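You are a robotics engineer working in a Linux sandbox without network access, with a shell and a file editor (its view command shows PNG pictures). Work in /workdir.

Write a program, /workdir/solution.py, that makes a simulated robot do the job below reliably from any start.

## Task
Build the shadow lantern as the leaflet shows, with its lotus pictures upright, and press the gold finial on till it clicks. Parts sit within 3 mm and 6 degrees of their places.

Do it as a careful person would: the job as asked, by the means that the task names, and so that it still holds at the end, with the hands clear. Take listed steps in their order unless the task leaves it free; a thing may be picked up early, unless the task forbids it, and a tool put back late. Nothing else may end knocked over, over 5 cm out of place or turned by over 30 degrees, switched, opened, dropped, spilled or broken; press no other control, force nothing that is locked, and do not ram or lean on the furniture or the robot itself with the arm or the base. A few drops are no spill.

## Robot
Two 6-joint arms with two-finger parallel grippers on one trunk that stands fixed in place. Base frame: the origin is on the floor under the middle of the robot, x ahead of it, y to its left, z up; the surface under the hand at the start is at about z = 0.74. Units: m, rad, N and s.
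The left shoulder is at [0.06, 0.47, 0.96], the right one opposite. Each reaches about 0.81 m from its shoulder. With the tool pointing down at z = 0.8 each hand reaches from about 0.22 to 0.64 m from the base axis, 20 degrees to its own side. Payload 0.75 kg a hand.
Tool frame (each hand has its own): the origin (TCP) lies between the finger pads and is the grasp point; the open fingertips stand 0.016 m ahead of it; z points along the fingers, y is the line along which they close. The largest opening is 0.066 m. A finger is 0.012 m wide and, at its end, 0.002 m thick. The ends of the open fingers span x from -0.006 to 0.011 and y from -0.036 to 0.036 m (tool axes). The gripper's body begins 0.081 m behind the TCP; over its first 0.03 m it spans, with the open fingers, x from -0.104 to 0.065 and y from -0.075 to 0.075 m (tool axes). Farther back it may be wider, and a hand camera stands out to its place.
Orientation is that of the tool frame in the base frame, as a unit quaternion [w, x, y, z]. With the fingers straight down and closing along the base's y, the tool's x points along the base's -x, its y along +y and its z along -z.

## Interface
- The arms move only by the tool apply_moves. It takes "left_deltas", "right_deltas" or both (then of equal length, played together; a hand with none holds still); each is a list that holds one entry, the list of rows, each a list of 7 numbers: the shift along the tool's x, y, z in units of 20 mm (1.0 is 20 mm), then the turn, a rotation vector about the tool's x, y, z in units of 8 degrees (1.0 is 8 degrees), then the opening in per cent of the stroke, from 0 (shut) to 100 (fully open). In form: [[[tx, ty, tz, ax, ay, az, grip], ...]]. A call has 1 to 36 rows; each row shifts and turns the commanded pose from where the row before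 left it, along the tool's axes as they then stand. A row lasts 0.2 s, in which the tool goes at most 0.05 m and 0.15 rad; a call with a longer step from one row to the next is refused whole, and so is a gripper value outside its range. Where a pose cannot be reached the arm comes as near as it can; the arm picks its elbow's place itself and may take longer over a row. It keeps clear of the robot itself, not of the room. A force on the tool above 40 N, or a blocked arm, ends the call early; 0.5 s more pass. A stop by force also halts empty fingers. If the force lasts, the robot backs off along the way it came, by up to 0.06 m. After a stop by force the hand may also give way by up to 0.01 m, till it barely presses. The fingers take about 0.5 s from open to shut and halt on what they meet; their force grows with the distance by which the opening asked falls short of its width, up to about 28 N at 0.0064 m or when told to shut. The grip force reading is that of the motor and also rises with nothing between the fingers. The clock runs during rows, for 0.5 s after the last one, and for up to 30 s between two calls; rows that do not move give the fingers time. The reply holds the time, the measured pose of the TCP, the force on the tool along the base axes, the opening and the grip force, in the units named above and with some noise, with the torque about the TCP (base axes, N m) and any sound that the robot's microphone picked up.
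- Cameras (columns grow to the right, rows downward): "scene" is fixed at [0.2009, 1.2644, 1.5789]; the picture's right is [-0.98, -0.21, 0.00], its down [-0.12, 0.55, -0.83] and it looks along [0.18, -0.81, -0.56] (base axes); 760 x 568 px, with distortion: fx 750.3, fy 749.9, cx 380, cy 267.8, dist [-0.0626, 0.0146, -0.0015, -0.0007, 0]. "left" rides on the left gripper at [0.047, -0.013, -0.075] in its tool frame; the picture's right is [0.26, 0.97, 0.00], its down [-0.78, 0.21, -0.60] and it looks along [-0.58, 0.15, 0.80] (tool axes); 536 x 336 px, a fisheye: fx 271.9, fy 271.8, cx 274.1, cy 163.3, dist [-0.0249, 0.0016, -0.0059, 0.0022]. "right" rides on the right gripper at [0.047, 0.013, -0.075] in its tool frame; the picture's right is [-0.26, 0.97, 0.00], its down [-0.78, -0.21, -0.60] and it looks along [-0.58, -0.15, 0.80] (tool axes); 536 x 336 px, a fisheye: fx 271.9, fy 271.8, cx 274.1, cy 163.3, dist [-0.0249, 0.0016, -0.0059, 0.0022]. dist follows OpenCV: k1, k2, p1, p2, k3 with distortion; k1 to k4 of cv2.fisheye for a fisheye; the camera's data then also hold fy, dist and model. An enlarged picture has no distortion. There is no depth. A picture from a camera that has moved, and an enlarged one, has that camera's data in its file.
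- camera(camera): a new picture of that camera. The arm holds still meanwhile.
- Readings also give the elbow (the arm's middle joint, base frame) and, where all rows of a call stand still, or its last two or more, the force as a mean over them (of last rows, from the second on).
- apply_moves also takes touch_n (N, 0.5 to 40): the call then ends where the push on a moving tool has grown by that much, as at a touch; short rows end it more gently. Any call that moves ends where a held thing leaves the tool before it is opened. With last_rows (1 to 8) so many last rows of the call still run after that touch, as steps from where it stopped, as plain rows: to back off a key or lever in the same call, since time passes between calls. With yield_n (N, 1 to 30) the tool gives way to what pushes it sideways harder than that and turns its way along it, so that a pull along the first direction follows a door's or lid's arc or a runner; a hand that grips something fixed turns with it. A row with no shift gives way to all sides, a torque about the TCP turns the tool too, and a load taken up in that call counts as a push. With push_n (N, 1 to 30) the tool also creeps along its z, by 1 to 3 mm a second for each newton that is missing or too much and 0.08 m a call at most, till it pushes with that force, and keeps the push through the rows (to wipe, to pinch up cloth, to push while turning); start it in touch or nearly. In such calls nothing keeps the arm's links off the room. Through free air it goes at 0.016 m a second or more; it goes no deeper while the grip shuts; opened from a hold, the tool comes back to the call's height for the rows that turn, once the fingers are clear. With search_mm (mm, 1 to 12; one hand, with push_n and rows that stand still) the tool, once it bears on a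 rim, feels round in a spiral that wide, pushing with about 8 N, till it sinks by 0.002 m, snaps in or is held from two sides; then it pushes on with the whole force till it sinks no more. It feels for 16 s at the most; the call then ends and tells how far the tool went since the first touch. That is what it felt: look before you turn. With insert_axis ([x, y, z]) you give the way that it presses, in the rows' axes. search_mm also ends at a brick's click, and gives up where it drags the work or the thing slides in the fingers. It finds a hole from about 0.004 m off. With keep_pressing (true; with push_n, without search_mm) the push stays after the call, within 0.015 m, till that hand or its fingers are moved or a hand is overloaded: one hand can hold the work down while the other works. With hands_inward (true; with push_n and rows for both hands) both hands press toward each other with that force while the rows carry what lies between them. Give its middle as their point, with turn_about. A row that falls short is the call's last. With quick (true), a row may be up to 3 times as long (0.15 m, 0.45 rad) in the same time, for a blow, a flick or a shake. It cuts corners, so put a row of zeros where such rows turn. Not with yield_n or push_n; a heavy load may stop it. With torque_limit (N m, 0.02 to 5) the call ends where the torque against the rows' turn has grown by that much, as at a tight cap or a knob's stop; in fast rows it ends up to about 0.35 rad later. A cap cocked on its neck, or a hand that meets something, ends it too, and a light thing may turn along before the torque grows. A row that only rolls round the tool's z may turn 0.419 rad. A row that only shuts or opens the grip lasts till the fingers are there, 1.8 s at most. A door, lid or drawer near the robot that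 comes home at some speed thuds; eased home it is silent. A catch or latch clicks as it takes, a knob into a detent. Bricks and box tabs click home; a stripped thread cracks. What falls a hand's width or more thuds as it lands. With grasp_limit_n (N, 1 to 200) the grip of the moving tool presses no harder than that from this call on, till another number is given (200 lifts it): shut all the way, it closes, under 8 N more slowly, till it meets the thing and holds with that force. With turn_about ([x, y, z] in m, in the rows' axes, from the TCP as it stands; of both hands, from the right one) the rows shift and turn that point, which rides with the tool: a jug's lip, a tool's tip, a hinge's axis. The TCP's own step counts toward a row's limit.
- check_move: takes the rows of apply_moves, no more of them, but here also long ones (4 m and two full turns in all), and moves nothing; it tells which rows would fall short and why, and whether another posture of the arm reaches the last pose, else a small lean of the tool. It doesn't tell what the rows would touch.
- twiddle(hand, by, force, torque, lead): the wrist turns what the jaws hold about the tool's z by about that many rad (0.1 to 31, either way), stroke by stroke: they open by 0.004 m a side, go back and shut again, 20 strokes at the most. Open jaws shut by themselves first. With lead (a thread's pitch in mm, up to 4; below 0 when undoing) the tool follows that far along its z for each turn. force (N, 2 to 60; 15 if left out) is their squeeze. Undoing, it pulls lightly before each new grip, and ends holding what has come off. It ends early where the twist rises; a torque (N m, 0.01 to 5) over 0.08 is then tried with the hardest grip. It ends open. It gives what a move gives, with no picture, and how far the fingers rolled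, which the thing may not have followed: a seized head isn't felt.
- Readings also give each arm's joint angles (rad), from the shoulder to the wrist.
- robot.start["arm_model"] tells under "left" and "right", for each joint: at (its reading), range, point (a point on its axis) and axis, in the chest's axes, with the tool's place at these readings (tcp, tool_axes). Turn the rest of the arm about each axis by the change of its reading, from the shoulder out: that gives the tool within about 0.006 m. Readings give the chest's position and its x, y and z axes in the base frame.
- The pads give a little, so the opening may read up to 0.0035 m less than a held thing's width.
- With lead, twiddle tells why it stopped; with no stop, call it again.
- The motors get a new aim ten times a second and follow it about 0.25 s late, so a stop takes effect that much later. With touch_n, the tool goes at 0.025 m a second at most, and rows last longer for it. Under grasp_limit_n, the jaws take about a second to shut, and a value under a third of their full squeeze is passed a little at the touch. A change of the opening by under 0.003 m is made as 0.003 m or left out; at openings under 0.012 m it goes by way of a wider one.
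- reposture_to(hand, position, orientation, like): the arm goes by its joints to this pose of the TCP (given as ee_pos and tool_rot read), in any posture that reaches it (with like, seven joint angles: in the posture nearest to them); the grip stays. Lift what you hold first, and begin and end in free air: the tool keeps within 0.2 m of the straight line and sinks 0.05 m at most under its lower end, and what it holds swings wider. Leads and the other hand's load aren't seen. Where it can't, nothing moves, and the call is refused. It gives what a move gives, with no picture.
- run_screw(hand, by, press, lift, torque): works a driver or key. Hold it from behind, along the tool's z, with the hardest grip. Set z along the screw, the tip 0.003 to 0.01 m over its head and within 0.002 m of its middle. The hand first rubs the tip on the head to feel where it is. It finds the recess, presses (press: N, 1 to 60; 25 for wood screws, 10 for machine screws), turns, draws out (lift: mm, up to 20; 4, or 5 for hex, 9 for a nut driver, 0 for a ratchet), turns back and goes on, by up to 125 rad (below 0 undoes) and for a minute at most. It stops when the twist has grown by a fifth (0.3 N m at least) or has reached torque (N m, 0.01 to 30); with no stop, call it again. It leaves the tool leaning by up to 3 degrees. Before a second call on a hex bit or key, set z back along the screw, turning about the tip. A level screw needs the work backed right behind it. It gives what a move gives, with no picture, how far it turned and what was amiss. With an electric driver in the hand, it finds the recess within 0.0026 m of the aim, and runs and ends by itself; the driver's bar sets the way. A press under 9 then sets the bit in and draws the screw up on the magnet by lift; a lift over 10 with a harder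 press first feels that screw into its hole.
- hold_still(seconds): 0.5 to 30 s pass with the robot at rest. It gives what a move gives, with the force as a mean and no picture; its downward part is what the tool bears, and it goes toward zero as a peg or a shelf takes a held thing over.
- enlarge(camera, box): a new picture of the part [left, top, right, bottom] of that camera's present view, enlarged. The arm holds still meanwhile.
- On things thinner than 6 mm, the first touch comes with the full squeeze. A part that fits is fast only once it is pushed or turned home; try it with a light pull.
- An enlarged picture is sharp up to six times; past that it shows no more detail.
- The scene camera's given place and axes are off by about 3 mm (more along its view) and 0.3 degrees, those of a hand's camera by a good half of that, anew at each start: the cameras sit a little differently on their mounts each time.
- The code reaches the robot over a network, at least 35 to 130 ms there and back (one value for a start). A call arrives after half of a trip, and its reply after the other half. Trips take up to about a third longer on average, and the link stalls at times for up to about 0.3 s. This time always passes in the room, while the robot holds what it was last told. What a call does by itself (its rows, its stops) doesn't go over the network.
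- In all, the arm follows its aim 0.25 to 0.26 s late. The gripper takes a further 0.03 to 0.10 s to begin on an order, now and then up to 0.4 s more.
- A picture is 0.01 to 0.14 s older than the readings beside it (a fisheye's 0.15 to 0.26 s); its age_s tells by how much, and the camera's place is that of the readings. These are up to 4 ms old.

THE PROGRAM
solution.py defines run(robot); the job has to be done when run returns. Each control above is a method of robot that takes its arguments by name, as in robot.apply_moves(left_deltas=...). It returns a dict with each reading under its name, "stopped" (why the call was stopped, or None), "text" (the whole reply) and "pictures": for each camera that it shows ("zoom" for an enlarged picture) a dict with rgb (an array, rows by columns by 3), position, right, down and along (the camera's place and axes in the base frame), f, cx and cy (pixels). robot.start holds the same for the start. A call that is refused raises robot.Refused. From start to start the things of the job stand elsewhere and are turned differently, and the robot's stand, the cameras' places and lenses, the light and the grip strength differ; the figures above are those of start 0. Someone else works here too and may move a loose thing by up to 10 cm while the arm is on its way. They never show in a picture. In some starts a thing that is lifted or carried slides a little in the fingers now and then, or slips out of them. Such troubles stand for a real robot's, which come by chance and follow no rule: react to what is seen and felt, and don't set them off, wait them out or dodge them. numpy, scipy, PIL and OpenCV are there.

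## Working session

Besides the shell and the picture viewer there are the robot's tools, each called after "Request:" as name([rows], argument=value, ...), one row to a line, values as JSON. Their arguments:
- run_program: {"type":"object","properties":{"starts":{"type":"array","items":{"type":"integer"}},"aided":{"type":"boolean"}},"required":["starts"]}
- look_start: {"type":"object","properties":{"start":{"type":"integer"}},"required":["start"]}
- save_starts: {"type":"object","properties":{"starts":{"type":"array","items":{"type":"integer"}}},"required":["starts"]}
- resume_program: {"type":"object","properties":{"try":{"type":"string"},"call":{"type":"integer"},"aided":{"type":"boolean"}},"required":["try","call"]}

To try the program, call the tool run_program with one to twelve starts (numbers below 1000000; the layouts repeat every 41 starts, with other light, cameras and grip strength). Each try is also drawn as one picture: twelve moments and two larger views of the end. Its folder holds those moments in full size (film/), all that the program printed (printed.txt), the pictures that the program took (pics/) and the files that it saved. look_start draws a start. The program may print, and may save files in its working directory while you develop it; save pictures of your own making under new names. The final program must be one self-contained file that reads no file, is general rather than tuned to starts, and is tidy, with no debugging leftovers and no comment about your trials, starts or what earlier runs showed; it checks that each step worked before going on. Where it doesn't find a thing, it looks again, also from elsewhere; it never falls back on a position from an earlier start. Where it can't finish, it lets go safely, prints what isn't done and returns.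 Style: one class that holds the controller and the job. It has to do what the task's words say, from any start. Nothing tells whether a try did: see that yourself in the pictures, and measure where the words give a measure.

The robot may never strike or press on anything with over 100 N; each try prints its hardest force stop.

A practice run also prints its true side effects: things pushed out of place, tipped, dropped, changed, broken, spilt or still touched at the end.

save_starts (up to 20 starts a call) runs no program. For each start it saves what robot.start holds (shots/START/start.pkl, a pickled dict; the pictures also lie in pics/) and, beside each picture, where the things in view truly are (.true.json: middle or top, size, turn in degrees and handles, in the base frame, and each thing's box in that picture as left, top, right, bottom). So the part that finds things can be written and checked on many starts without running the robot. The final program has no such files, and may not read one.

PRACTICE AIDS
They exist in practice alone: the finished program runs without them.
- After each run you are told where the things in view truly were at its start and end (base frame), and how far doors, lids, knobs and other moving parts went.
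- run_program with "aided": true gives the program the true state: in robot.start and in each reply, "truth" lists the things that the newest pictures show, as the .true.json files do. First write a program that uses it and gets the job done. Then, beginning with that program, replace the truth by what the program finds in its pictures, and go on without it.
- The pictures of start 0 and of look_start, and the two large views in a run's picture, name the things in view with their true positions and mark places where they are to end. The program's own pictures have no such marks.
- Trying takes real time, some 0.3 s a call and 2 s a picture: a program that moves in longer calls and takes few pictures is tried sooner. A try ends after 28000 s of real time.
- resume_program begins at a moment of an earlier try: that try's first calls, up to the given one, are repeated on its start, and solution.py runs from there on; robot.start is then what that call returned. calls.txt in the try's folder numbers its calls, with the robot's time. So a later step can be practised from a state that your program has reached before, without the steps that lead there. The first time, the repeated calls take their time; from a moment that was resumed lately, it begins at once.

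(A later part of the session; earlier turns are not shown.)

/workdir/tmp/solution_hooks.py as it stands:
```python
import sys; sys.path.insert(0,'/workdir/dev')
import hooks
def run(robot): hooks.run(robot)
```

Request:
run_program(starts=[410,413,414,415,416,419,421,434,435,438,425,429], aided=false)

```text
start 410: the program ran to its end; ended at 1637 s after 779 calls; force stops 0; side effects: none; picture: runs/042_start410/film.png
truly, at the start (base frame, m): lantern base middle [0.442, 0.119, 0.799], turned -97.0 degrees; lantern post middle [0.492, 0.477, 0.827], turned -92.0 degrees; lantern post middle [0.489, 0.417, 0.827], turned -92.0 degrees; lantern post middle [0.487, 0.357, 0.827], turned -92.0 degrees; lantern post middle [0.484, 0.297, 0.827], turned -92.0 degrees; lantern roof middle [0.329, 0.502, 0.776], turned -149.0 degrees; lotus panel middle [0.44, -0.057, 0.809], turned -89.0 degrees; lotus panel middle [0.443, -0.189, 0.809], turned -89.0 degrees; lotus panel middle [0.51, -0.055, 0.809], turned -89.0 degrees; lotus panel middle [0.513, -0.187, 0.809], turned -89.0 degrees; battery tea light middle [0.278, 0.11, 0.764], turned 93.0 degrees; battery tea light middle [0.279, -0.158, 0.773], turned -43.0 degrees; shadow drum middle [0.288, -0.009, 0.778], turned 61.0 degrees; lantern finial middle [0.566, 0.513, 0.751], turned 2.0 degrees; lantern panel board middle [0.398, -0.124, 0.753], turned -89.0 degrees; lantern post board middle [0.383, 0.392, 0.753], turned -92.0 degrees
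truly, at the end (base frame, m): lantern base middle [0.442, 0.117, 0.799], turned -97.0 degrees; lantern post middle [0.49, 0.056, 0.825], turned -7.0 degrees; lantern post middle [0.503, 0.165, 0.825], turned -97.0 degrees; lantern post middle [0.38, 0.069, 0.825], turned -97.0 degrees; lantern post middle [0.394, 0.178, 0.825], turned -97.0 degrees; lantern roof middle [0.441, 0.117, 0.914], turned 83.0 degrees; lotus panel middle [0.449, 0.172, 0.827], turned -7.0 degrees; lotus panel middle [0.497, 0.11, 0.827], turned -97.0 degrees; lotus panel middle [0.387, 0.123, 0.827], turned -97.0 degrees; lotus panel middle [0.435, 0.062, 0.827], turned -7.0 degrees; battery tea light middle [0.445, 0.145, 0.771], turned -153.0 degrees; battery tea light middle [0.438, 0.091, 0.771], turned -139.0 degrees; shadow drum middle [0.441, 0.117, 0.834], turned 94.0 degrees; lantern finial middle [0.441, 0.117, 0.949], turned 147.0 degrees; cake box leaflet middle [0.33, -0.701, 0.873], turned 0.0 degrees; lantern post board middle [0.383, 0.392, 0.753], turned -92.0 degrees
Trying again, since the left arm was halted: the roof 1 has slipped out.
The lantern is built.

start 413: the program ran to its end; ended at 1626 s after 767 calls; force stops 0; side effects: none; picture: runs/042_start413/film.png
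truly, at the start (base frame, m): lantern base middle [0.397, 0.012, 0.799], turned -63.0 degrees; lantern post middle [0.45, 0.372, 0.827], turned -92.0 degrees; lantern post middle [0.448, 0.312, 0.827], turned -92.0 degrees; lantern post middle [0.446, 0.252, 0.827], turned -92.0 degrees; lantern post middle [0.444, 0.192, 0.827], turned -92.0 degrees; lantern roof middle [0.296, 0.409, 0.776], turned -92.0 degrees; lotus panel middle [0.394, -0.206, 0.809], turned -91.0 degrees; lotus panel middle [0.391, -0.338, 0.809], turned -91.0 degrees; lotus panel middle [0.464, -0.208, 0.809], turned -91.0 degrees; lotus panel middle [0.461, -0.34, 0.809], turned -91.0 degrees; battery tea light middle [0.284, -0.397, 0.773], turned 139.0 degrees; battery tea light middle [0.227, -0.004, 0.764], turned -51.0 degrees; shadow drum middle [0.523, -0.325, 0.773], turned 1.0 degrees; lantern finial middle [0.403, 0.22, 0.761], turned 45.0 degrees; lantern panel board middle [0.349, -0.271, 0.753], turned -91.0 degrees; shadow lantern leaflet middle [0.651, 0.052, 0.873], turned -85.0 degrees
truly, at the end (base frame, m): lantern base middle [0.397, 0.013, 0.799], turned -63.0 degrees; lantern post middle [0.471, -0.011, 0.825], turned -63.0 degrees; lantern post middle [0.422, 0.088, 0.825], turned -153.0 degrees; lantern post middle [0.373, -0.061, 0.825], turned -63.0 degrees; lantern post middle [0.323, 0.037, 0.825], turned -153.0 degrees; lantern roof middle [0.397, 0.014, 0.915], turned 117.0 degrees; lotus panel middle [0.349, -0.012, 0.827], turned -63.0 degrees; lotus panel middle [0.447, 0.038, 0.827], turned -63.0 degrees; lotus panel middle [0.373, 0.063, 0.827], turned -153.0 degrees; lotus panel middle [0.422, -0.035, 0.827], turned -153.0 degrees; battery tea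 light middle [0.385, 0.037, 0.771], turned 53.0 degrees; shadow drum middle [0.398, 0.014, 0.834], turned 24.0 degrees; lantern finial middle [0.397, 0.014, 0.949], turned -168.0 degrees; lantern post board middle [0.342, 0.286, 0.753], turned -92.0 degrees
The lantern is built.

start 414: the program ran to its end; ended at 364 s after 173 calls; force stops 0; side effects: none; picture: runs/042_start414/film.png
truly, at the start (base frame, m): lantern base middle [0.465, 0.015, 0.799], turned -97.0 degrees; lantern post middle [0.491, 0.364, 0.827], turned -92.0 degrees; lantern post middle [0.49, 0.304, 0.827], turned -92.0 degrees; lantern post middle [0.488, 0.244, 0.827], turned -92.0 degrees; lantern post middle [0.486, 0.184, 0.827], turned -92.0 degrees; lantern roof middle [0.321, 0.276, 0.776], turned -109.0 degrees; lotus panel middle [0.43, -0.245, 0.809], turned -85.0 degrees; lotus panel middle [0.442, -0.377, 0.809], turned -85.0 degrees; lotus panel middle [0.5, -0.239, 0.809], turned -85.0 degrees; lotus panel middle [0.512, -0.371, 0.809], turned -85.0 degrees; battery tea light middle [0.283, -0.476, 0.764], turned 34.0 degrees; battery tea light middle [0.353, -0.334, 0.773], turned -31.0 degrees; shadow drum middle [0.281, -0.052, 0.768], turned -177.0 degrees; lantern finial middle [0.444, 0.216, 0.761], turned -126.0 degrees; lantern post board middle [0.384, 0.277, 0.753], turned -92.0 degrees; lantern panel board middle [0.393, -0.315, 0.753], turned -85.0 degrees
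truly, at the end (base frame, m): lantern base middle [0.465, 0.015, 0.799], turned -97.0 degrees; lantern post middle [0.491, 0.364, 0.827], turned -92.0 degrees; lantern post middle [0.49, 0.304, 0.827], turned -92.0 degrees; lantern post middle [0.488, 0.244, 0.827], turned -92.0 degrees; lantern post middle [0.486, 0.184, 0.827], turned -92.0 degrees; lantern roof middle [0.321, 0.276, 0.776], turned -109.0 degrees; lotus panel middle [0.43, -0.245, 0.809], turned -85.0 degrees; lotus panel middle [0.442, -0.377, 0.809], turned -85.0 degrees; lotus panel middle [0.5, -0.239, 0.809], turned -85.0 degrees; lotus panel middle [0.512, -0.371, 0.809], turned -85.0 degrees; battery tea light middle [0.283, -0.476, 0.764], turned 34.0 degrees; battery tea light middle [0.353, -0.334, 0.773], turned -31.0 degrees; shadow drum middle [0.281, -0.052, 0.768], turned -177.0 degrees; lantern finial middle [0.444, 0.216, 0.761], turned -126.0 degrees; lantern panel board middle [0.393, -0.315, 0.753], turned -85.0 degrees
Giving up, since not everything was found on the table.
Not in place: tea light, tea light, drum, post, post, post, post, panel, panel, panel, panel, roof, finial.

start 415: the program ran to its end; ended at 1581 s after 759 calls; force stops 0; side effects: none; picture: runs/042_start415/film.png
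truly, at the start (base frame, m): lantern base middle [0.385, 0.119, 0.799], turned -73.0 degrees; lantern post middle [0.426, 0.502, 0.827], turned -90.0 degrees; lantern post middle [0.426, 0.442, 0.827], turned -90.0 degrees; lantern post middle [0.427, 0.382, 0.827], turned -90.0 degrees; lantern post middle [0.427, 0.322, 0.827], turned -90.0 degrees; lantern roof middle [0.286, 0.474, 0.776], turned -61.0 degrees; lotus panel middle [0.393, -0.074, 0.809], turned -90.0 degrees; lotus panel middle [0.393, -0.206, 0.809], turned -90.0 degrees; lotus panel middle [0.463, -0.074, 0.809], turned -90.0 degrees; lotus panel middle [0.463, -0.206, 0.809], turned -90.0 degrees; battery tea light middle [0.208, 0.058, 0.764], turned -8.0 degrees; battery tea light middle [0.251, -0.257, 0.773], turned 45.0 degrees; shadow drum middle [0.335, -0.331, 0.768], turned 61.0 degrees; lantern finial middle [0.228, 0.222, 0.751], turned 95.0 degrees; lantern panel board middle [0.35, -0.14, 0.753], turned -90.0 degrees; shadow lantern leaflet middle [0.655, 0.152, 0.873], turned -89.0 degrees
truly, at the end (base frame, m): lantern base middle [0.385, 0.119, 0.799], turned -73.0 degrees; lantern post middle [0.349, 0.05, 0.825], turned -163.0 degrees; lantern post middle [0.454, 0.083, 0.825], turned -163.0 degrees; lantern post middle [0.422, 0.188, 0.825], turned -163.0 degrees; lantern post middle [0.316, 0.156, 0.825], turned -163.0 degrees; lantern roof middle [0.386, 0.119, 0.915], turned -163.0 degrees; lotus panel middle [0.333, 0.103, 0.827], turned -73.0 degrees; lotus panel middle [0.402, 0.066, 0.827], turned -163.0 degrees; lotus panel middle [0.369, 0.171, 0.827], turned 17.0 degrees; lotus panel middle [0.438, 0.135, 0.827], turned -73.0 degrees; battery tea light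 middle [0.377, 0.145, 0.771], turned 86.0 degrees; battery tea light middle [0.393, 0.093, 0.771], turned -64.0 degrees; shadow drum middle [0.385, 0.119, 0.834], turned -73.0 degrees; lantern finial middle [0.386, 0.119, 0.949], turned 142.0 degrees; cake box leaflet middle [0.28, -0.701, 0.873], turned 0.0 degrees; lantern post board middle [0.321, 0.411, 0.753], turned -90.0 degrees
The lantern is built.

start 416: the program ran to its end; ended at 1666 s after 778 calls; force stops 0; side effects: none; picture: runs/042_start416/film.png
truly, at the start (base frame, m): lantern base middle [0.397, 0.174, 0.799], turned -91.0 degrees; lantern post middle [0.501, 0.534, 0.827], turned -97.0 degrees; lantern post middle [0.494, 0.474, 0.827], turned -97.0 degrees; lantern post middle [0.487, 0.415, 0.827], turned -97.0 degrees; lantern post middle [0.479, 0.355, 0.827], turned -97.0 degrees; lantern roof middle [0.363, 0.565, 0.776], turned -92.0 degrees; lotus panel middle [0.443, -0.024, 0.809], turned -90.0 degrees; lotus panel middle [0.443, -0.156, 0.809], turned -90.0 degrees; lotus panel middle [0.513, -0.024, 0.809], turned -90.0 degrees; lotus panel middle [0.513, -0.156, 0.809], turned -90.0 degrees; battery tea light middle [0.338, -0.252, 0.764], turned 31.0 degrees; battery tea light middle [0.503, -0.25, 0.764], turned -6.0 degrees; shadow drum middle [0.254, 0.033, 0.774], turned 95.0 degrees; lantern finial middle [0.56, 0.485, 0.751], turned 84.0 degrees; lantern panel board middle [0.4, -0.09, 0.753], turned -90.0 degrees; lantern post board middle [0.386, 0.457, 0.753], turned -97.0 degrees
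truly, at the end (base frame, m): lantern base middle [0.398, 0.173, 0.799], turned -91.0 degrees; lantern post middle [0.344, 0.229, 0.825], turned -91.0 degrees; lantern post middle [0.343, 0.119, 0.825], turned 179.0 degrees; lantern post middle [0.453, 0.118, 0.825], turned -91.0 degrees; lantern post middle [0.454, 0.228, 0.825], turned -90.0 degrees; lantern roof middle [0.399, 0.174, 0.914], turned 180.0 degrees; lotus panel middle [0.399, 0.228, 0.827], turned -1.0 degrees; lotus panel middle [0.453, 0.173, 0.827], turned -90.0 degrees; lotus panel middle [0.343, 0.175, 0.827], turned -91.0 degrees; lotus panel middle [0.398, 0.118, 0.827], turned -1.0 degrees; battery tea light middle [0.399, 0.2, 0.771], turned -52.0 degrees; shadow drum middle [0.398, 0.173, 0.834], turned 95.0 degrees; lantern finial middle [0.399, 0.174, 0.949], turned 33.0 degrees; cake box leaflet middle [0.33, -0.651, 0.873], turned 0.0 degrees; lantern post board middle [0.386, 0.457, 0.753], turned -97.0 degrees
The lantern is built.

start 419: the simulator could not run this start; take another

start 421: the program ran to its end; ended at 1914 s after 865 calls; force stops 0; side effects: none; picture: runs/042_start421/film.png
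truly, at the start (base frame, m): lantern base middle [0.437, -0.001, 0.799], turned -93.0 degrees; lantern post middle [0.491, 0.393, 0.827], turned -89.0 degrees; lantern post middle [0.493, 0.333, 0.827], turned -89.0 degrees; lantern post middle [0.494, 0.273, 0.827], turned -89.0 degrees; lantern post middle [0.495, 0.213, 0.827], turned -89.0 degrees; lantern roof middle [0.369, 0.426, 0.776], turned -16.0 degrees; lotus panel middle [0.442, -0.19, 0.809], turned -94.0 degrees; lotus panel middle [0.432, -0.322, 0.809], turned -94.0 degrees; lotus panel middle [0.512, -0.196, 0.809], turned -94.0 degrees; lotus panel middle [0.502, -0.327, 0.809], turned -94.0 degrees; battery tea light middle [0.332, -0.416, 0.755], turned -7.0 degrees; battery tea light middle [0.244, -0.066, 0.755], turned 14.0 degrees; shadow drum middle [0.372, -0.156, 0.778], turned 95.0 degrees; lantern finial middle [0.253, 0.131, 0.751], turned -20.0 degrees; lantern post board middle [0.388, 0.301, 0.753], turned -89.0 degrees; lantern panel board middle [0.394, -0.253, 0.753], turned -94.0 degrees
truly, at the end (base frame, m): lantern base middle [0.362, 0.02, 0.799], turned -94.0 degrees; lantern post middle [0.42, 0.071, 0.825], turned -94.0 degrees; lantern post middle [0.413, -0.038, 0.825], turned -94.0 degrees; lantern post middle [0.304, -0.031, 0.825], turned 176.0 degrees; lantern post middle [0.311, 0.078, 0.825], turned 176.0 degrees; lantern roof middle [0.363, 0.02, 0.914], turned 177.0 degrees; lotus panel middle [0.365, 0.074, 0.827], turned -4.0 degrees; lotus panel middle [0.417, 0.016, 0.827], turned -94.0 degrees; lotus panel middle [0.359, -0.035, 0.827], turned 176.0 degrees; lotus panel middle [0.308, 0.023, 0.827], turned -94.0 degrees; battery tea light middle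 [0.363, 0.048, 0.771], turned -94.0 degrees; battery tea light middle [0.36, -0.007, 0.771], turned 75.0 degrees; shadow drum middle [0.362, 0.021, 0.834], turned 149.0 degrees; lantern finial middle [0.363, 0.02, 0.949], turned -151.0 degrees; lantern post board middle [0.388, 0.301, 0.753], turned -89.0 degrees
Trying again, since the tea light 2 was not seen clearly.
The lantern is built.

start 434: the program ran to its end; ended at 1656 s after 783 calls; force stops 0; side effects: none; picture: runs/042_start434/film.png
truly, at the start (base frame, m): lantern base middle [0.479, 0.061, 0.799], turned -88.0 degrees; lantern post middle [0.544, 0.425, 0.827], turned -87.0 degrees; lantern post middle [0.548, 0.366, 0.827], turned -87.0 degrees; lantern post middle [0.552, 0.306, 0.827], turned -87.0 degrees; lantern post middle [0.555, 0.246, 0.827], turned -87.0 degrees; lantern roof middle [0.377, 0.445, 0.776], turned 33.0 degrees; lotus panel middle [0.497, -0.214, 0.809], turned -91.0 degrees; lotus panel middle [0.496, -0.346, 0.809], turned -91.0 degrees; lotus panel middle [0.567, -0.214, 0.809], turned -91.0 degrees; lotus panel middle [0.566, -0.346, 0.809], turned -91.0 degrees; battery tea light middle [0.314, -0.243, 0.773], turned 171.0 degrees; battery tea light middle [0.404, -0.387, 0.773], turned -180.0 degrees; shadow drum middle [0.326, -0.322, 0.778], turned 51.0 degrees; lantern finial middle [0.369, 0.087, 0.751], turned -40.0 degrees; lantern panel board middle [0.453, -0.279, 0.753], turned -91.0 degrees
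truly, at the end (base frame, m): lantern base middle [0.48, 0.061, 0.799], turned -88.0 degrees; lantern post middle [0.538, 0.009, 0.825], turned -88.0 degrees; lantern post middle [0.427, 0.004, 0.825], turned -178.0 degrees; lantern post middle [0.533, 0.118, 0.825], turned -88.0 degrees; lantern post middle [0.423, 0.114, 0.825], turned -178.0 degrees; lantern roof middle [0.481, 0.06, 0.914], turned -88.0 degrees; lotus panel middle [0.535, 0.063, 0.827], turned -88.0 degrees; lotus panel middle [0.483, 0.006, 0.827], turned -178.0 degrees; lotus panel middle [0.478, 0.116, 0.827], turned 3.0 degrees; lotus panel middle [0.425, 0.058, 0.827], turned -87.0 degrees; lantern finial middle [0.481, 0.06, 0.949], turned 41.0 degrees
The lantern is built.

start 435: the program ran to its end; ended at 1557 s after 736 calls; force stops 0; side effects: none; picture: runs/042_start435/film.png
truly, at the start (base frame, m): lantern base middle [0.372, 0.121, 0.799], turned -99.0 degrees; lantern post middle [0.452, 0.519, 0.827], turned -94.0 degrees; lantern post middle [0.447, 0.459, 0.827], turned -94.0 degrees; lantern post middle [0.443, 0.399, 0.827], turned -94.0 degrees; lantern post middle [0.439, 0.339, 0.827], turned -94.0 degrees; lantern roof middle [0.282, 0.516, 0.776], turned 28.0 degrees; lotus panel middle [0.385, -0.082, 0.809], turned -97.0 degrees; lotus panel middle [0.369, -0.213, 0.809], turned -97.0 degrees; lotus panel middle [0.454, -0.09, 0.809], turned -97.0 degrees; lotus panel middle [0.439, -0.221, 0.809], turned -97.0 degrees; battery tea light middle [0.43, -0.007, 0.764], turned -176.0 degrees; battery tea light middle [0.333, -0.023, 0.773], turned -130.0 degrees; shadow drum middle [0.642, -0.177, 0.768], turned 35.0 degrees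; lantern finial middle [0.528, 0.503, 0.751], turned 74.0 degrees; lantern panel board middle [0.334, -0.143, 0.753], turned -97.0 degrees; shadow lantern leaflet middle [0.648, 0.123, 0.873], turned -95.0 degrees
truly, at the end (base frame, m): lantern base middle [0.372, 0.121, 0.799], turned -99.0 degrees; lantern post middle [0.309, 0.076, 0.825], turned 171.0 degrees; lantern post middle [0.417, 0.058, 0.825], turned -99.0 degrees; lantern post middle [0.435, 0.166, 0.825], turned -99.0 degrees; lantern post middle [0.326, 0.184, 0.825], turned -99.0 degrees; lantern roof middle [0.371, 0.12, 0.915], turned -100.0 degrees; lotus panel middle [0.381, 0.175, 0.827], turned -9.0 degrees; lotus panel middle [0.426, 0.112, 0.827], turned -99.0 degrees; lotus panel middle [0.318, 0.13, 0.827], turned -99.0 degrees; lotus panel middle [0.364, 0.067, 0.827], turned -9.0 degrees; battery tea light middle [0.376, 0.149, 0.771], turned 145.0 degrees; battery tea light middle [0.367, 0.095, 0.771], turned 0.0 degrees; lantern finial middle [0.371, 0.12, 0.949], turned 25.0 degrees; cake box leaflet middle [0.28, -0.701, 0.873], turned 0.0 degrees; lantern post board middle [0.34, 0.437, 0.753], turned -94.0 degrees
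The lantern is built.

start 438: the program ran to its end; ended at 1703 s after 818 calls; force stops 0; side effects: none; picture: runs/042_start438/film.png
truly, at the start (base frame, m): lantern base middle [0.475, 0.042, 0.799], turned -82.0 degrees; lantern post middle [0.552, 0.371, 0.827], turned -97.0 degrees; lantern post middle [0.545, 0.311, 0.827], turned -97.0 degrees; lantern post middle [0.537, 0.252, 0.827], turned -97.0 degrees; lantern post middle [0.53, 0.192, 0.827], turned -97.0 degrees; lantern roof middle [0.428, 0.429, 0.776], turned 145.0 degrees; lotus panel middle [0.493, -0.174, 0.809], turned -90.0 degrees; lotus panel middle [0.493, -0.306, 0.809], turned -90.0 degrees; lotus panel middle [0.563, -0.174, 0.809], turned -90.0 degrees; lotus panel middle [0.563, -0.306, 0.809], turned -90.0 degrees; battery tea light middle [0.487, -0.394, 0.764], turned -79.0 degrees; battery tea light middle [0.335, -0.332, 0.773], turned -26.0 degrees; shadow drum middle [0.436, -0.309, 0.778], turned -154.0 degrees; lantern finial middle [0.32, -0.073, 0.751], turned 96.0 degrees; lantern panel board middle [0.45, -0.24, 0.753], turned -90.0 degrees; lantern post board middle [0.437, 0.295, 0.753], turned -97.0 degrees
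truly, at the end (base frame, m): lantern base middle [0.474, 0.042, 0.799], turned -83.0 degrees; lantern post middle [0.536, -0.006, 0.825], turned -82.0 degrees; lantern post middle [0.522, 0.103, 0.825], turned -172.0 degrees; lantern post middle [0.427, -0.02, 0.825], turned -172.0 degrees; lantern post middle [0.413, 0.089, 0.825], turned -172.0 degrees; lantern roof middle [0.475, 0.041, 0.914], turned 8.0 degrees; lotus panel middle [0.482, -0.013, 0.827], turned -172.0 degrees; lotus panel middle [0.528, 0.049, 0.827], turned -83.0 degrees; lotus panel middle [0.468, 0.096, 0.827], turned 7.0 degrees; lotus panel middle [0.42, 0.035, 0.827], turned -83.0 degrees; battery tea light middle [0.47, 0.068, 0.771], turned -101.0 degrees; battery tea light middle [0.477, 0.015, 0.771], turned 159.0 degrees; shadow drum middle [0.474, 0.042, 0.834], turned -60.0 degrees; lantern finial middle [0.475, 0.041, 0.949], turned -148.0 degrees
The lantern is built.

start 425: the program ran to its end; ended at 1726 s after 824 calls; force stops 0; side effects: none; picture: runs/042_start425/film.png
truly, at the start (base frame, m): lantern base middle [0.5, 0.085, 0.799], turned -72.0 degrees; lantern post middle [0.557, 0.429, 0.827], turned -96.0 degrees; lantern post middle [0.551, 0.369, 0.827], turned -96.0 degrees; lantern post middle [0.545, 0.31, 0.827], turned -96.0 degrees; lantern post middle [0.54, 0.25, 0.827], turned -96.0 degrees; lantern roof middle [0.441, 0.435, 0.776], turned 7.0 degrees; lotus panel middle [0.473, -0.139, 0.809], turned -87.0 degrees; lotus panel middle [0.481, -0.271, 0.809], turned -87.0 degrees; lotus panel middle [0.543, -0.135, 0.809], turned -87.0 degrees; lotus panel middle [0.551, -0.266, 0.809], turned -87.0 degrees; battery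 tea light middle [0.627, -0.201, 0.755], turned -90.0 degrees; battery tea light middle [0.346, -0.385, 0.755], turned 9.0 degrees; shadow drum middle [0.38, -0.169, 0.778], turned -69.0 degrees; lantern finial middle [0.32, 0.131, 0.751], turned -109.0 degrees; lantern panel board middle [0.434, -0.207, 0.753], turned -87.0 degrees; lantern post board middle [0.444, 0.35, 0.753], turned -96.0 degrees
truly, at the end (base frame, m): lantern base middle [0.499, 0.085, 0.799], turned -72.0 degrees; lantern post middle [0.568, 0.049, 0.825], turned -72.0 degrees; lantern post middle [0.463, 0.015, 0.825], turned -72.0 degrees; lantern post middle [0.535, 0.154, 0.825], turned -162.0 degrees; lantern post middle [0.43, 0.12, 0.825], turned -162.0 degrees; lantern roof middle [0.498, 0.085, 0.914], turned 18.0 degrees; lotus panel middle [0.447, 0.068, 0.827], turned -72.0 degrees; lotus panel middle [0.516, 0.032, 0.827], turned -162.0 degrees; lotus panel middle [0.482, 0.137, 0.827], turned 18.0 degrees; battery tea light middle [0.507, 0.058, 0.771], turned 95.0 degrees; shadow drum middle [0.5, 0.085, 0.834], turned 51.0 degrees; lantern finial middle [0.498, 0.085, 0.949], turned 149.0 degrees; cake box leaflet middle [0.38, -0.751, 0.873], turned 0.0 degrees
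The lantern is built.

start 429: the program ran to its end; ended at 1672 s after 769 calls; force stops 0; side effects: none; picture: runs/042_start429/film.png
truly, at the start (base frame, m): lantern base middle [0.361, 0.024, 0.799], turned -96.0 degrees; lantern post middle [0.462, 0.405, 0.827], turned -93.0 degrees; lantern post middle [0.459, 0.345, 0.827], turned -93.0 degrees; lantern post middle [0.456, 0.285, 0.827], turned -93.0 degrees; lantern post middle [0.453, 0.225, 0.827], turned -93.0 degrees; lantern roof middle [0.3, 0.468, 0.775], turned 10.0 degrees; lotus panel middle [0.395, -0.155, 0.809], turned -88.0 degrees; lotus panel middle [0.398, -0.287, 0.809], turned -88.0 degrees; lotus panel middle [0.465, -0.153, 0.809], turned -88.0 degrees; lotus panel middle [0.468, -0.285, 0.809], turned -88.0 degrees; battery tea light middle [0.259, -0.409, 0.764], turned -176.0 degrees; battery tea light middle [0.522, -0.305, 0.764], turned 175.0 degrees; shadow drum middle [0.343, -0.132, 0.778], turned 89.0 degrees; lantern finial middle [0.356, 0.175, 0.753], turned -82.0 degrees; lantern panel board middle [0.353, -0.222, 0.753], turned -88.0 degrees; lantern post board middle [0.353, 0.32, 0.753], turned -93.0 degrees
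truly, at the end (base frame, m): lantern base middle [0.362, 0.023, 0.799], turned -96.0 degrees; lantern post middle [0.411, -0.037, 0.825], turned -96.0 degrees; lantern post middle [0.422, 0.073, 0.825], turned -94.0 degrees; lantern post middle [0.302, -0.026, 0.825], turned 175.0 degrees; lantern post middle [0.312, 0.083, 0.825], turned 174.0 degrees; lantern roof middle [0.363, 0.024, 0.914], turned -5.0 degrees; lotus panel middle [0.307, 0.028, 0.827], turned -95.0 degrees; lotus panel middle [0.417, 0.017, 0.827], turned -95.0 degrees; lotus panel middle [0.368, 0.077, 0.827], turned -6.0 degrees; lotus panel middle [0.357, -0.031, 0.827], turned 175.0 degrees; battery tea light middle [0.364, 0.05, 0.771], turned 158.0 degrees; shadow drum middle [0.362, 0.024, 0.834], turned 128.0 degrees; lantern finial middle [0.363, 0.024, 0.949], turned -177.0 degrees; lantern post board middle [0.353, 0.32, 0.753], turned -93.0 degrees
The lantern is built.
```

```bash
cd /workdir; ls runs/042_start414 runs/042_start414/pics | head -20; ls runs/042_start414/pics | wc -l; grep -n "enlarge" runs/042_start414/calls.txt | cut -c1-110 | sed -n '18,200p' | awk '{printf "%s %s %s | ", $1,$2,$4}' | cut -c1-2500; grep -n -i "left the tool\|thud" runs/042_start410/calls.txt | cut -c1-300
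```

```text
runs/042_start414:
calls.txt
film
film.png
pics
printed.txt
solution.py

runs/042_start414/pics:
000_left.json
000_left.png
000_right.json
000_right.png
000_scene.json
000_scene.png
006_zoom.json
006_zoom.png
009_zoom.json
009_zoom.png
011_zoom.json
202
41:41 112.7 enlarge | 43:43 121.1 enlarge | 44:44 121.3 enlarge | 46:46 126.4 enlarge | 47:47 126.5 enlarge | 49:49 130.4 enlarge | 50:50 130.6 enlarge | 52:52 135.4 enlarge | 53:53 135.6 enlarge | 55:55 140.9 enlarge | 56:56 141.1 enlarge | 59:59 151.0 enlarge | 60:60 151.1 enlarge | 62:62 156.1 enlarge | 63:63 156.3 enlarge | 65:65 159.6 enlarge | 66:66 159.8 enlarge | 68:68 163.5 enlarge | 69:69 163.7 enlarge | 71:71 168.1 enlarge | 72:72 168.3 enlarge | 75:75 187.3 enlarge | 76:76 187.5 enlarge | 78:78 192.7 enlarge | 79:79 192.8 enlarge | 81:81 196.6 enlarge | 82:82 196.8 enlarge | 84:84 201.2 enlarge | 85:85 201.4 enlarge | 87:87 206.1 enlarge | 88:88 206.2 enlarge | 91:91 215.4 enlarge | 92:92 215.6 enlarge | 94:94 218.9 enlarge | 95:95 219.1 enlarge | 97:97 223.6 enlarge | 98:98 223.8 enlarge | 100:100 228.2 enlarge | 101:101 228.3 enlarge | 103:103 233.6 enlarge | 104:104 233.7 enlarge | 107:107 248.9 enlarge | 108:108 249.1 enlarge | 110:110 252.6 enlarge | 111:111 252.8 enlarge | 113:113 257.3 enlarge | 114:114 257.5 enlarge | 116:116 261.6 enlarge | 117:117 261.8 enlarge | 119:119 265.4 enlarge | 120:120 265.6 enlarge | 123:123 274.0 enlarge | 124:124 274.2 enlarge | 126:126 277.5 enlarge | 127:127 277.6 enlarge | 129:129 280.9 enlarge | 130:130 281.1 enlarge | 132:132 285.7 enlarge | 133:133 285.8 enlarge | 135:135 289.3 enlarge | 136:136 289.7 enlarge | 139:139 303.6 enlarge | 140:140 303.7 enlarge | 142:142 308.5 enlarge | 143:143 308.6 enlarge | 145:145 311.6 enlarge | 146:146 311.8 enlarge |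 148:148 315.4 enlarge | 149:149 315.6 enlarge | 151:151 320.2 enlarge | 152:152 320.4 enlarge | 155:155 331.0 enlarge | 156:156 331.1 enlarge | 158:158 336.2 enlarge | 159:159 336.4 enlarge | 161:161 339.7 enlarge | 162:162 339.8 enlarge | 164:164 344.2 enlarge | 165:165 344.4 enlarge | 167:167 349.0 enlarge | 168:168 349.2 enlarge | 
```

View /workdir/runs/042_start414/film.png

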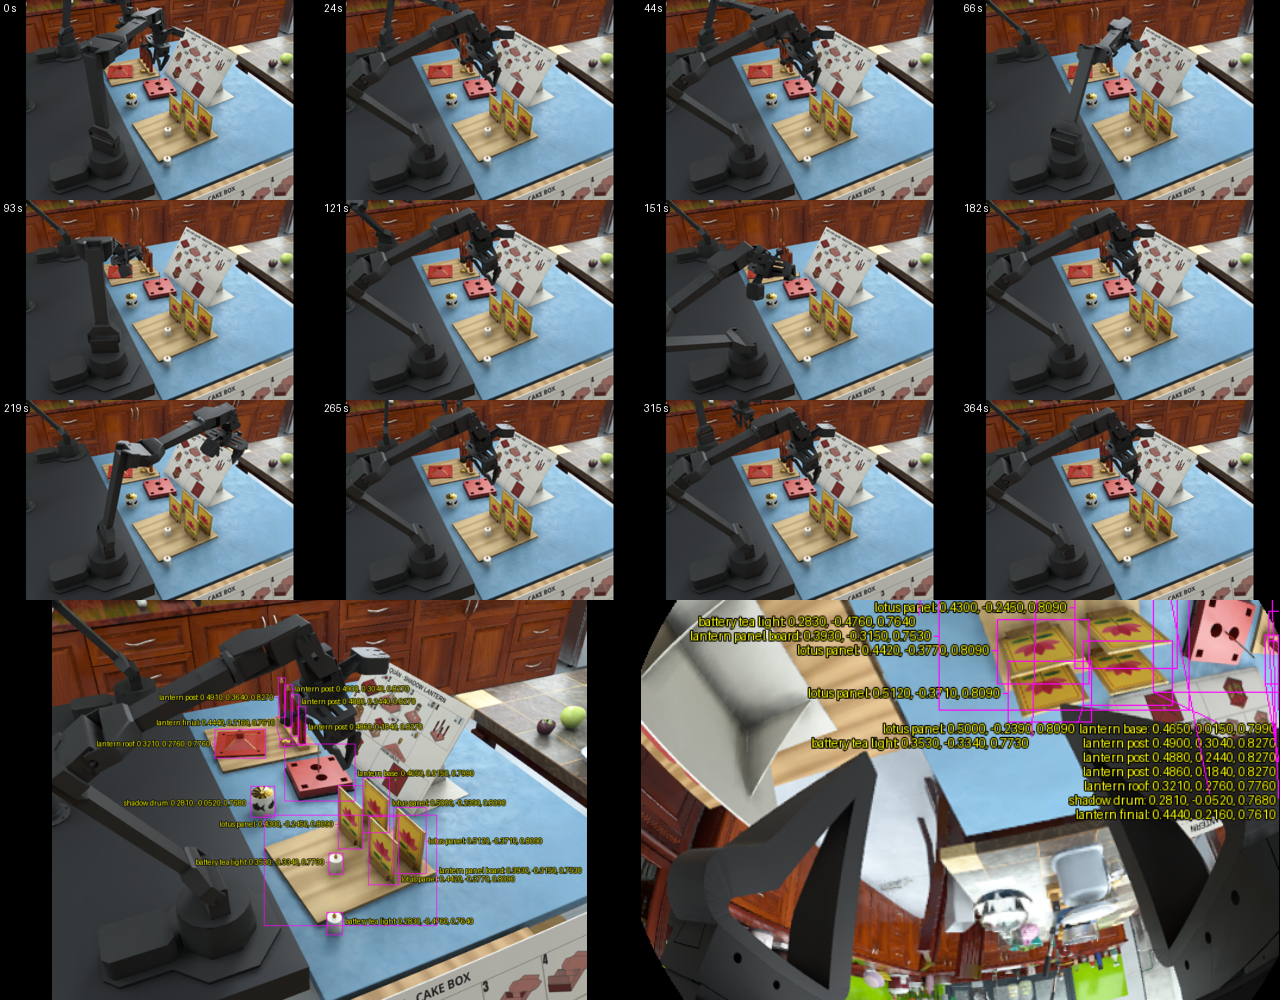

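```bash
cd /workdir && cp tmp/solution_hooks.py solution.py; tail -130 runs/042_start410/calls.txt | head -75 | cut -c1-200; grep -h -A8 "grip left roof" runs/041_start3[0-9]/log.txt | grep -E "grip|route" | cut -c1-220
```

```text
650 1364.8 s apply_moves
651 1364.9 s enlarge
652 1368.6 s apply_moves
653 1368.6 s enlarge
654 1375.7 s apply_moves
655 1375.8 s enlarge
656 1381.2 s apply_moves
657 1382.4 s apply_moves
658 1384.3 s apply_moves
659 1384.4 s enlarge
660 1386.8 s apply_moves
661 1388.0 s apply_moves
662 1390.3 s apply_moves
663 1391.5 s apply_moves
664 1392.4 s apply_moves
665 1394.0 s apply_moves
666 1395.8 s apply_moves
667 1396.6 s reposture_to
668 1397.7 s apply_moves
669 1398.9 s apply_moves
670 1399.8 s apply_moves
671 1401.0 s apply_moves
672 1401.9 s apply_moves
673 1403.2 s apply_moves
674 1406.7 s apply_moves
675 1406.7 s enlarge
676 1412.9 s apply_moves
677 1413.0 s enlarge
678 1420.5 s apply_moves
679 1420.6 s enlarge
680 1427.5 s apply_moves
681 1427.5 s enlarge
682 1431.4 s apply_moves
683 1431.4 s enlarge
684 1433.7 s apply_moves
685 1433.7 s enlarge
686 1438.4 s apply_moves
687 1438.5 s enlarge
688 1442.1 s apply_moves
689 1443.3 s apply_moves
690 1445.2 s apply_moves
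691 1445.3 s enlarge
692 1447.7 s apply_moves
693 1450.2 s apply_moves
694 1451.4 s apply_moves
695 1453.7 s apply_moves
696 1454.9 s apply_moves
697 1455.8 s apply_moves
698 1457.4 s apply_moves
699 1458.7 s apply_moves
700 1464.4 s apply_moves
701 1465.5 s apply_moves
702 1466.8 s apply_moves
703 1471.2 s apply_moves
704 1471.2 s enlarge
705 1485.8 s apply_moves
706 1487.1 s apply_moves
707 1487.2 s enlarge
708 1487.2 s enlarge
709 1492.3 s apply_moves
710 1494.6 s apply_moves
711 1497.0 s apply_moves
712 1499.3 s apply_moves
713 1500.9 s apply_moves
714 1502.4 s apply_moves
715 1504.0 s apply_moves
716 1505.5 s apply_moves
717 1505.5 s enlarge
718 1505.6 s enlarge
719 1510.0 s apply_moves
720 1510.2 s enlarge
721 1520.6 s apply_moves
722 1520.6 s enlarge
723 1520.7 s enlarge
724 1525.3 s apply_moves
 2082 #655   grip left roof 1 -> None w 23.0 [-7.3  0.6 47.3] ax[15.  0.] 
 2087 #657   route left [-0.79, 0.57, 1.04, -0.24, 1.41, -2.07] -> [[-0.41, 0.0, 1.66, -0.11, 1.19, -0.93],[-0.79, 0.57, 1.04, -0.24, 1.41, -2.07]]  
 2048 #633   grip left roof 1 -> None w 23.0 [-16.   -0.6  43.1] ax[28.7  0. ] 
 2053 #635   route left [-1.09, 0.46, 1.3, 0.51, 1.21, 1.84] -> [[-0.24, -0.02, 1.8, 0.29, 1.17, 0.34],[-1.09, 0.46, 1.3, 0.51, 1.21, 1.84]]  
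 2199 #709   grip left roof 1 -> None w 22.9 [ 2.9 -0.7 47.9] ax[ 0.3 -0.3] 
 2204 #711   route left [-0.66, 0.43, 1.25, -0.01, 1.48, 0.19] -> [[-0.58, 0.29, 1.36, -0.13, 1.55, 0.27],[-0.66, 0.43, 1.25, -0.01, 1.48, 0.19]]  
 2138 #698   grip left roof 1 -> None w 23.2 [ 2.7  0.8 48.2] ax[-0.1  0.1] 
 2142 #700   route left [-0.75, 0.38, 1.32, -0.01, 1.44, -0.16] -> [[-0.34, 0.18, 1.56, -0.17, 1.32, -0.16],[-0.75, 0.38, 1.32, -0.01, 1.44, -0.16]]  
 1998 #687   grip left roof 1 -> None w 23.0 [-7.4 -0.3 45.9] ax[14.9  0.2] 
 2002 #689   route left [-0.59, 0.44, 1.23, -0.14, 1.69, -0.54] -> [[-0.34, 0.11, 1.56, -0.09, 1.9, -0.59],[-0.59, 0.44, 1.23, -0.14, 1.69, -0.54]]  
 2138 #690   grip left roof 1 -> None w 23.0 [22.6 -0.8 42. ] ax[-28.7  -0.1] 
 2143 #692   route left [-0.68, 0.69, 0.9, -0.35, 1.17, 0.76] -> [[-0.49, 0.31, 1.41, 0.17, 1.06, -0.7],[-0.68, 0.69, 0.9, -0.35, 1.17, 0.76]]  
 1989 #650   grip left roof 1 -> None w 23.0 [-16.6   0.5  41.8] ax[28.6 -0.3] 
 1993 #652   route left [-0.77, 0.67, 0.94, -0.46, 1.28, -2.04] -> [[-0.53, 0.22, 1.25, -0.32, 1.36, -0.7],[-0.77, 0.67, 0.94, -0.46, 1.28, -2.04]]  
 2003 #654     route right [1.56, 0.66, 1.49, -1.09, 1.54, 0.85] -> [[1.56, 0.61, 1.47, -1.09, 1.57, 0.79],[1.56, 0.66, 1.49, -1.09, 1.54, 0.85]]  
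 2366 #779   grip left roof 1 -> None w 23.0 [-17.   -0.5  42.2] ax[28.8  0.1] 
 2371 #781   route left [-0.9, 0.72, 0.84, 0.47, 1.34, 2.01] -> [[-0.48, 0.43, 1.23, 0.12, 1.24, 1.01],[-0.9, 0.72, 0.84, 0.47, 1.34, 2.01]]  
 2160 #714   grip left roof 1 -> None w 22.9 [ 2.7  0.4 46.6] ax[-0.  0.] 
 2164 #716   route left [-0.73, 0.48, 1.15, 0.01, 1.51, 0.44] -> [[-0.49, 0.32, 1.13, -0.02, 1.46, -0.07],[-0.73, 0.48, 1.15, 0.01, 1.51, 0.44]]  
 2277 #731   grip left roof 1 -> None w 22.8 [ 2.4  0.1 48. ] ax[-0.  0.] 
 2282 #733   route left [-0.75, 0.63, 0.89, -0.0, 1.62, 0.36] -> [[0.26, -0.06, 2.16, -0.12, 1.07, -1.34],[-0.75, 0.63, 0.89, -0.0, 1.62, 0.36]]  
 2364 #771   grip left roof 1 -> None w 22.8 [ 2.9 -0.8 48. ] ax[-0.3 -0. ] 
 2368 #773   route left [-0.75, 0.63, 0.89, -0.0, 1.61, -0.43] -> [[-0.27, 0.3, 1.31, 0.0, 1.22, -0.26],[-0.75, 0.63, 0.89, -0.0, 1.61, -0.43]]  
```

Request:
run_program(starts=[414,410], aided=true)

```text
start 414: the program ran to its end; ended at 353 s after 174 calls; force stops 0; side effects: none; picture: runs/043_start414/film.png
truly, at the start (base frame, m): lantern base middle [0.465, 0.015, 0.799], turned -97.0 degrees; lantern post middle [0.491, 0.364, 0.827], turned -92.0 degrees; lantern post middle [0.49, 0.304, 0.827], turned -92.0 degrees; lantern post middle [0.488, 0.244, 0.827], turned -92.0 degrees; lantern post middle [0.486, 0.184, 0.827], turned -92.0 degrees; lantern roof middle [0.321, 0.276, 0.776], turned -109.0 degrees; lotus panel middle [0.43, -0.245, 0.809], turned -85.0 degrees; lotus panel middle [0.442, -0.377, 0.809], turned -85.0 degrees; lotus panel middle [0.5, -0.239, 0.809], turned -85.0 degrees; lotus panel middle [0.512, -0.371, 0.809], turned -85.0 degrees; battery tea light middle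 [0.283, -0.476, 0.764], turned 34.0 degrees; battery tea light middle [0.353, -0.334, 0.773], turned -31.0 degrees; shadow drum middle [0.281, -0.052, 0.768], turned -177.0 degrees; lantern finial middle [0.444, 0.216, 0.761], turned -126.0 degrees; lantern post board middle [0.384, 0.277, 0.753], turned -92.0 degrees; lantern panel board middle [0.393, -0.315, 0.753], turned -85.0 degrees
truly, at the end (base frame, m): lantern base middle [0.465, 0.015, 0.799], turned -97.0 degrees; lantern post middle [0.491, 0.364, 0.827], turned -92.0 degrees; lantern post middle [0.49, 0.304, 0.827], turned -92.0 degrees; lantern post middle [0.488, 0.244, 0.827], turned -92.0 degrees; lantern post middle [0.486, 0.184, 0.827], turned -92.0 degrees; lantern roof middle [0.321, 0.276, 0.776], turned -109.0 degrees; lotus panel middle [0.43, -0.245, 0.809], turned -85.0 degrees; lotus panel middle [0.442, -0.377, 0.809], turned -85.0 degrees; lotus panel middle [0.5, -0.239, 0.809], turned -85.0 degrees; lotus panel middle [0.512, -0.371, 0.809], turned -85.0 degrees; battery tea light middle [0.283, -0.476, 0.764], turned 34.0 degrees; battery tea light middle [0.353, -0.334, 0.773], turned -31.0 degrees; shadow drum middle [0.281, -0.052, 0.768], turned -177.0 degrees; lantern finial middle [0.444, 0.216, 0.761], turned -126.0 degrees; lantern panel board middle [0.393, -0.315, 0.753], turned -85.0 degrees
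Giving up, since not everything was found on the table.
Not in place: tea light, tea light, drum, post, post, post, post, panel, panel, panel, panel, roof, finial.

start 410: the program ran to its end; ended at 1566 s after 752 calls; force stops 0; side effects: none; picture: runs/043_start410/film.png
truly, at the start (base frame, m): lantern base middle [0.442, 0.119, 0.799], turned -97.0 degrees; lantern post middle [0.492, 0.477, 0.827], turned -92.0 degrees; lantern post middle [0.489, 0.417, 0.827], turned -92.0 degrees; lantern post middle [0.487, 0.357, 0.827], turned -92.0 degrees; lantern post middle [0.484, 0.297, 0.827], turned -92.0 degrees; lantern roof middle [0.329, 0.502, 0.776], turned -149.0 degrees; lotus panel middle [0.44, -0.057, 0.809], turned -89.0 degrees; lotus panel middle [0.443, -0.189, 0.809], turned -89.0 degrees; lotus panel middle [0.51, -0.055, 0.809], turned -89.0 degrees; lotus panel middle [0.513, -0.187, 0.809], turned -89.0 degrees; battery tea light middle [0.278, 0.11, 0.764], turned 93.0 degrees; battery tea light middle [0.279, -0.158, 0.773], turned -43.0 degrees; shadow drum middle [0.288, -0.009, 0.778], turned 61.0 degrees; lantern finial middle [0.566, 0.513, 0.751], turned 2.0 degrees; lantern panel board middle [0.398, -0.124, 0.753], turned -89.0 degrees; lantern post board middle [0.383, 0.392, 0.753], turned -92.0 degrees
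truly, at the end (base frame, m): lantern base middle [0.442, 0.119, 0.799], turned -97.0 degrees; lantern post middle [0.49, 0.058, 0.825], turned -7.0 degrees; lantern post middle [0.503, 0.167, 0.825], turned -97.0 degrees; lantern post middle [0.381, 0.071, 0.825], turned -97.0 degrees; lantern post middle [0.393, 0.18, 0.825], turned -97.0 degrees; lantern roof middle [0.442, 0.118, 0.914], turned 83.0 degrees; lotus panel middle [0.449, 0.174, 0.827], turned -7.0 degrees; lotus panel middle [0.497, 0.112, 0.827], turned -97.0 degrees; lotus panel middle [0.387, 0.125, 0.827], turned -97.0 degrees; lotus panel middle [0.436, 0.065, 0.827], turned -7.0 degrees; battery tea light middle [0.446, 0.145, 0.771], turned -156.0 degrees; battery tea light middle [0.438, 0.092, 0.771], turned -144.0 degrees; shadow drum middle [0.442, 0.118, 0.834], turned 94.0 degrees; lantern finial middle [0.442, 0.118, 0.949], turned 156.0 degrees; cake box leaflet middle [0.33, -0.701, 0.873], turned 0.0 degrees; lantern post board middle [0.383, 0.392, 0.753], turned -92.0 degrees
The lantern is built.
```

```bash
cd /workdir && grep -E "find_|locate" runs/043_start414/log.txt | tail -22 | cut -c1-200; grep -h -E "find_board|find_leaflet" -B4 runs/041_start*/log.txt | grep -E "locate|find_" | sed -E 's/.*\] *(list[0-9]+|\[[a-z ,]*\]) -> ([0-9.]+).*/\2/; s/.*list8 (list[0-9]+|\[[a-z ,]*\]) -> ([0-9.]+).*/\2/; s/.*(find_[a-z]+) list[0-9]+ ?([a-z]*).*/\1 \2\n/' | tr '\n' ' ' | cut -c1-2500
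```

```text
  142 #73    locate [v22,v33,v30] [leaflet] -> 0.171  
  142 #73   find_leaflet list20 -> None base[464.6  11.1 740. ] ax[ 0. -0.] 
  145 #73    locate list8 list6 -> 0.835  cpu 2.7
  147 #73    locate list8 list6 -> 0.00382  cpu 2.2
  147 #73   find_board list20 post -> None [('post board', '[384.8 273.8 738.3] ax[-0.  -0.2]')] cpu 4.9
  151 #73    locate list8 list6 -> 0.128  cpu 3.0
  151 #73   find_board list20 panel -> None [] cpu 3.1
  202 #105   locate list7 [leaflet] -> 0.158  cpu 0.7
  202 #105   locate list7 [leaflet] -> 0.163  
  202 #105  find_leaflet list40 -> None post 4[ 90. 105.  10.] ax[0. 0.] cpu 1.0
  205 #105   locate list8 list6 -> 0.0338  cpu 3.2
  205 #105  find_board list40 panel -> None [] cpu 3.4
  254 #137   locate list8 [leaflet] -> 0.243  cpu 0.9
  254 #137   locate list8 [leaflet] -> 0.253  
  254 #137  find_leaflet list40 -> None post 4[ 90. 105.  10.] ax[0. 0.] cpu 1.3
  258 #137   locate list8 list6 -> 0.182  cpu 3.5
  258 #137  find_board list40 panel -> None [] cpu 3.7
  311 #169   locate list8 [leaflet] -> 0.304  cpu 0.8
  311 #169   locate list8 [leaflet] -> 0.297  
  311 #169  find_leaflet list40 -> None post 4[ 90. 105.  10.] ax[0. 0.] cpu 1.2
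  315 #169   locate list8 list6 -> 0.136  cpu 3.3
  315 #169  find_board list40 panel -> None [] cpu 3.5
0.796 0.801 find_leaflet   0.265 0.832 0.0213 find_board post  0.754   281 #74    locate list7 list6 -> 0.00411  cpu 3.2 find_board panel  0.764 0.75 find_leaflet   0.334 0.781   278 #72    locate list7 list6 -> 0.00843  cpu 2.7 find_board post  0.744   294 #72    locate list7 list6 -> 0.0107  cpu 3.1 find_board panel  0.899 0.89 find_leaflet   0.792   282 #74    locate list7 list6 -> 0.198  cpu 2.7 0.167 find_board post    291 #74    locate list7 list6 -> 0.611  cpu 3.0 0.0165 find_board panel  0.763 0.776 find_leaflet   0.338 0.86 0.0127 find_board post  0.64 0.0312 find_board panel  0.959 0.971 find_leaflet     237 #73    locate list7 list6 -> 0.31  cpu 2.6   240 #73    locate list7 list6 -> 0.827  cpu 2.3 0.0262 find_board post    245 #73    locate list7 list6 -> 0.651  cpu 2.8 0.13 find_board panel  0.944 0.933 find_leaflet   0.391 0.712 0.00161 find_board post  0.657 0.00983 find_board panel  0.803 0.805 find_leaflet   0.359 0.743 find_board post  0.704 find_board panel  0.984 0.983 find_leaflet   0.36 0.83 find_board post  0.724 find_board panel  0.924 0.927 find_leaflet   0.322 0.796 0.183 find_board post  0.64 0.0189 find_board panel  0.781 0.798 find_leaflet   0.278 0.78 0.00121 find_board post  0.656 0.0145 find_board panel  0.657 0.667 find_leaflet   0.339 0.828   284 #73    locate list5 list6 -> 0.0149  cpu 1.8 find_board post  0.756   296 #73    locate list5 list6 -> 0.0459  cpu 1.8 find_board panel  
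```

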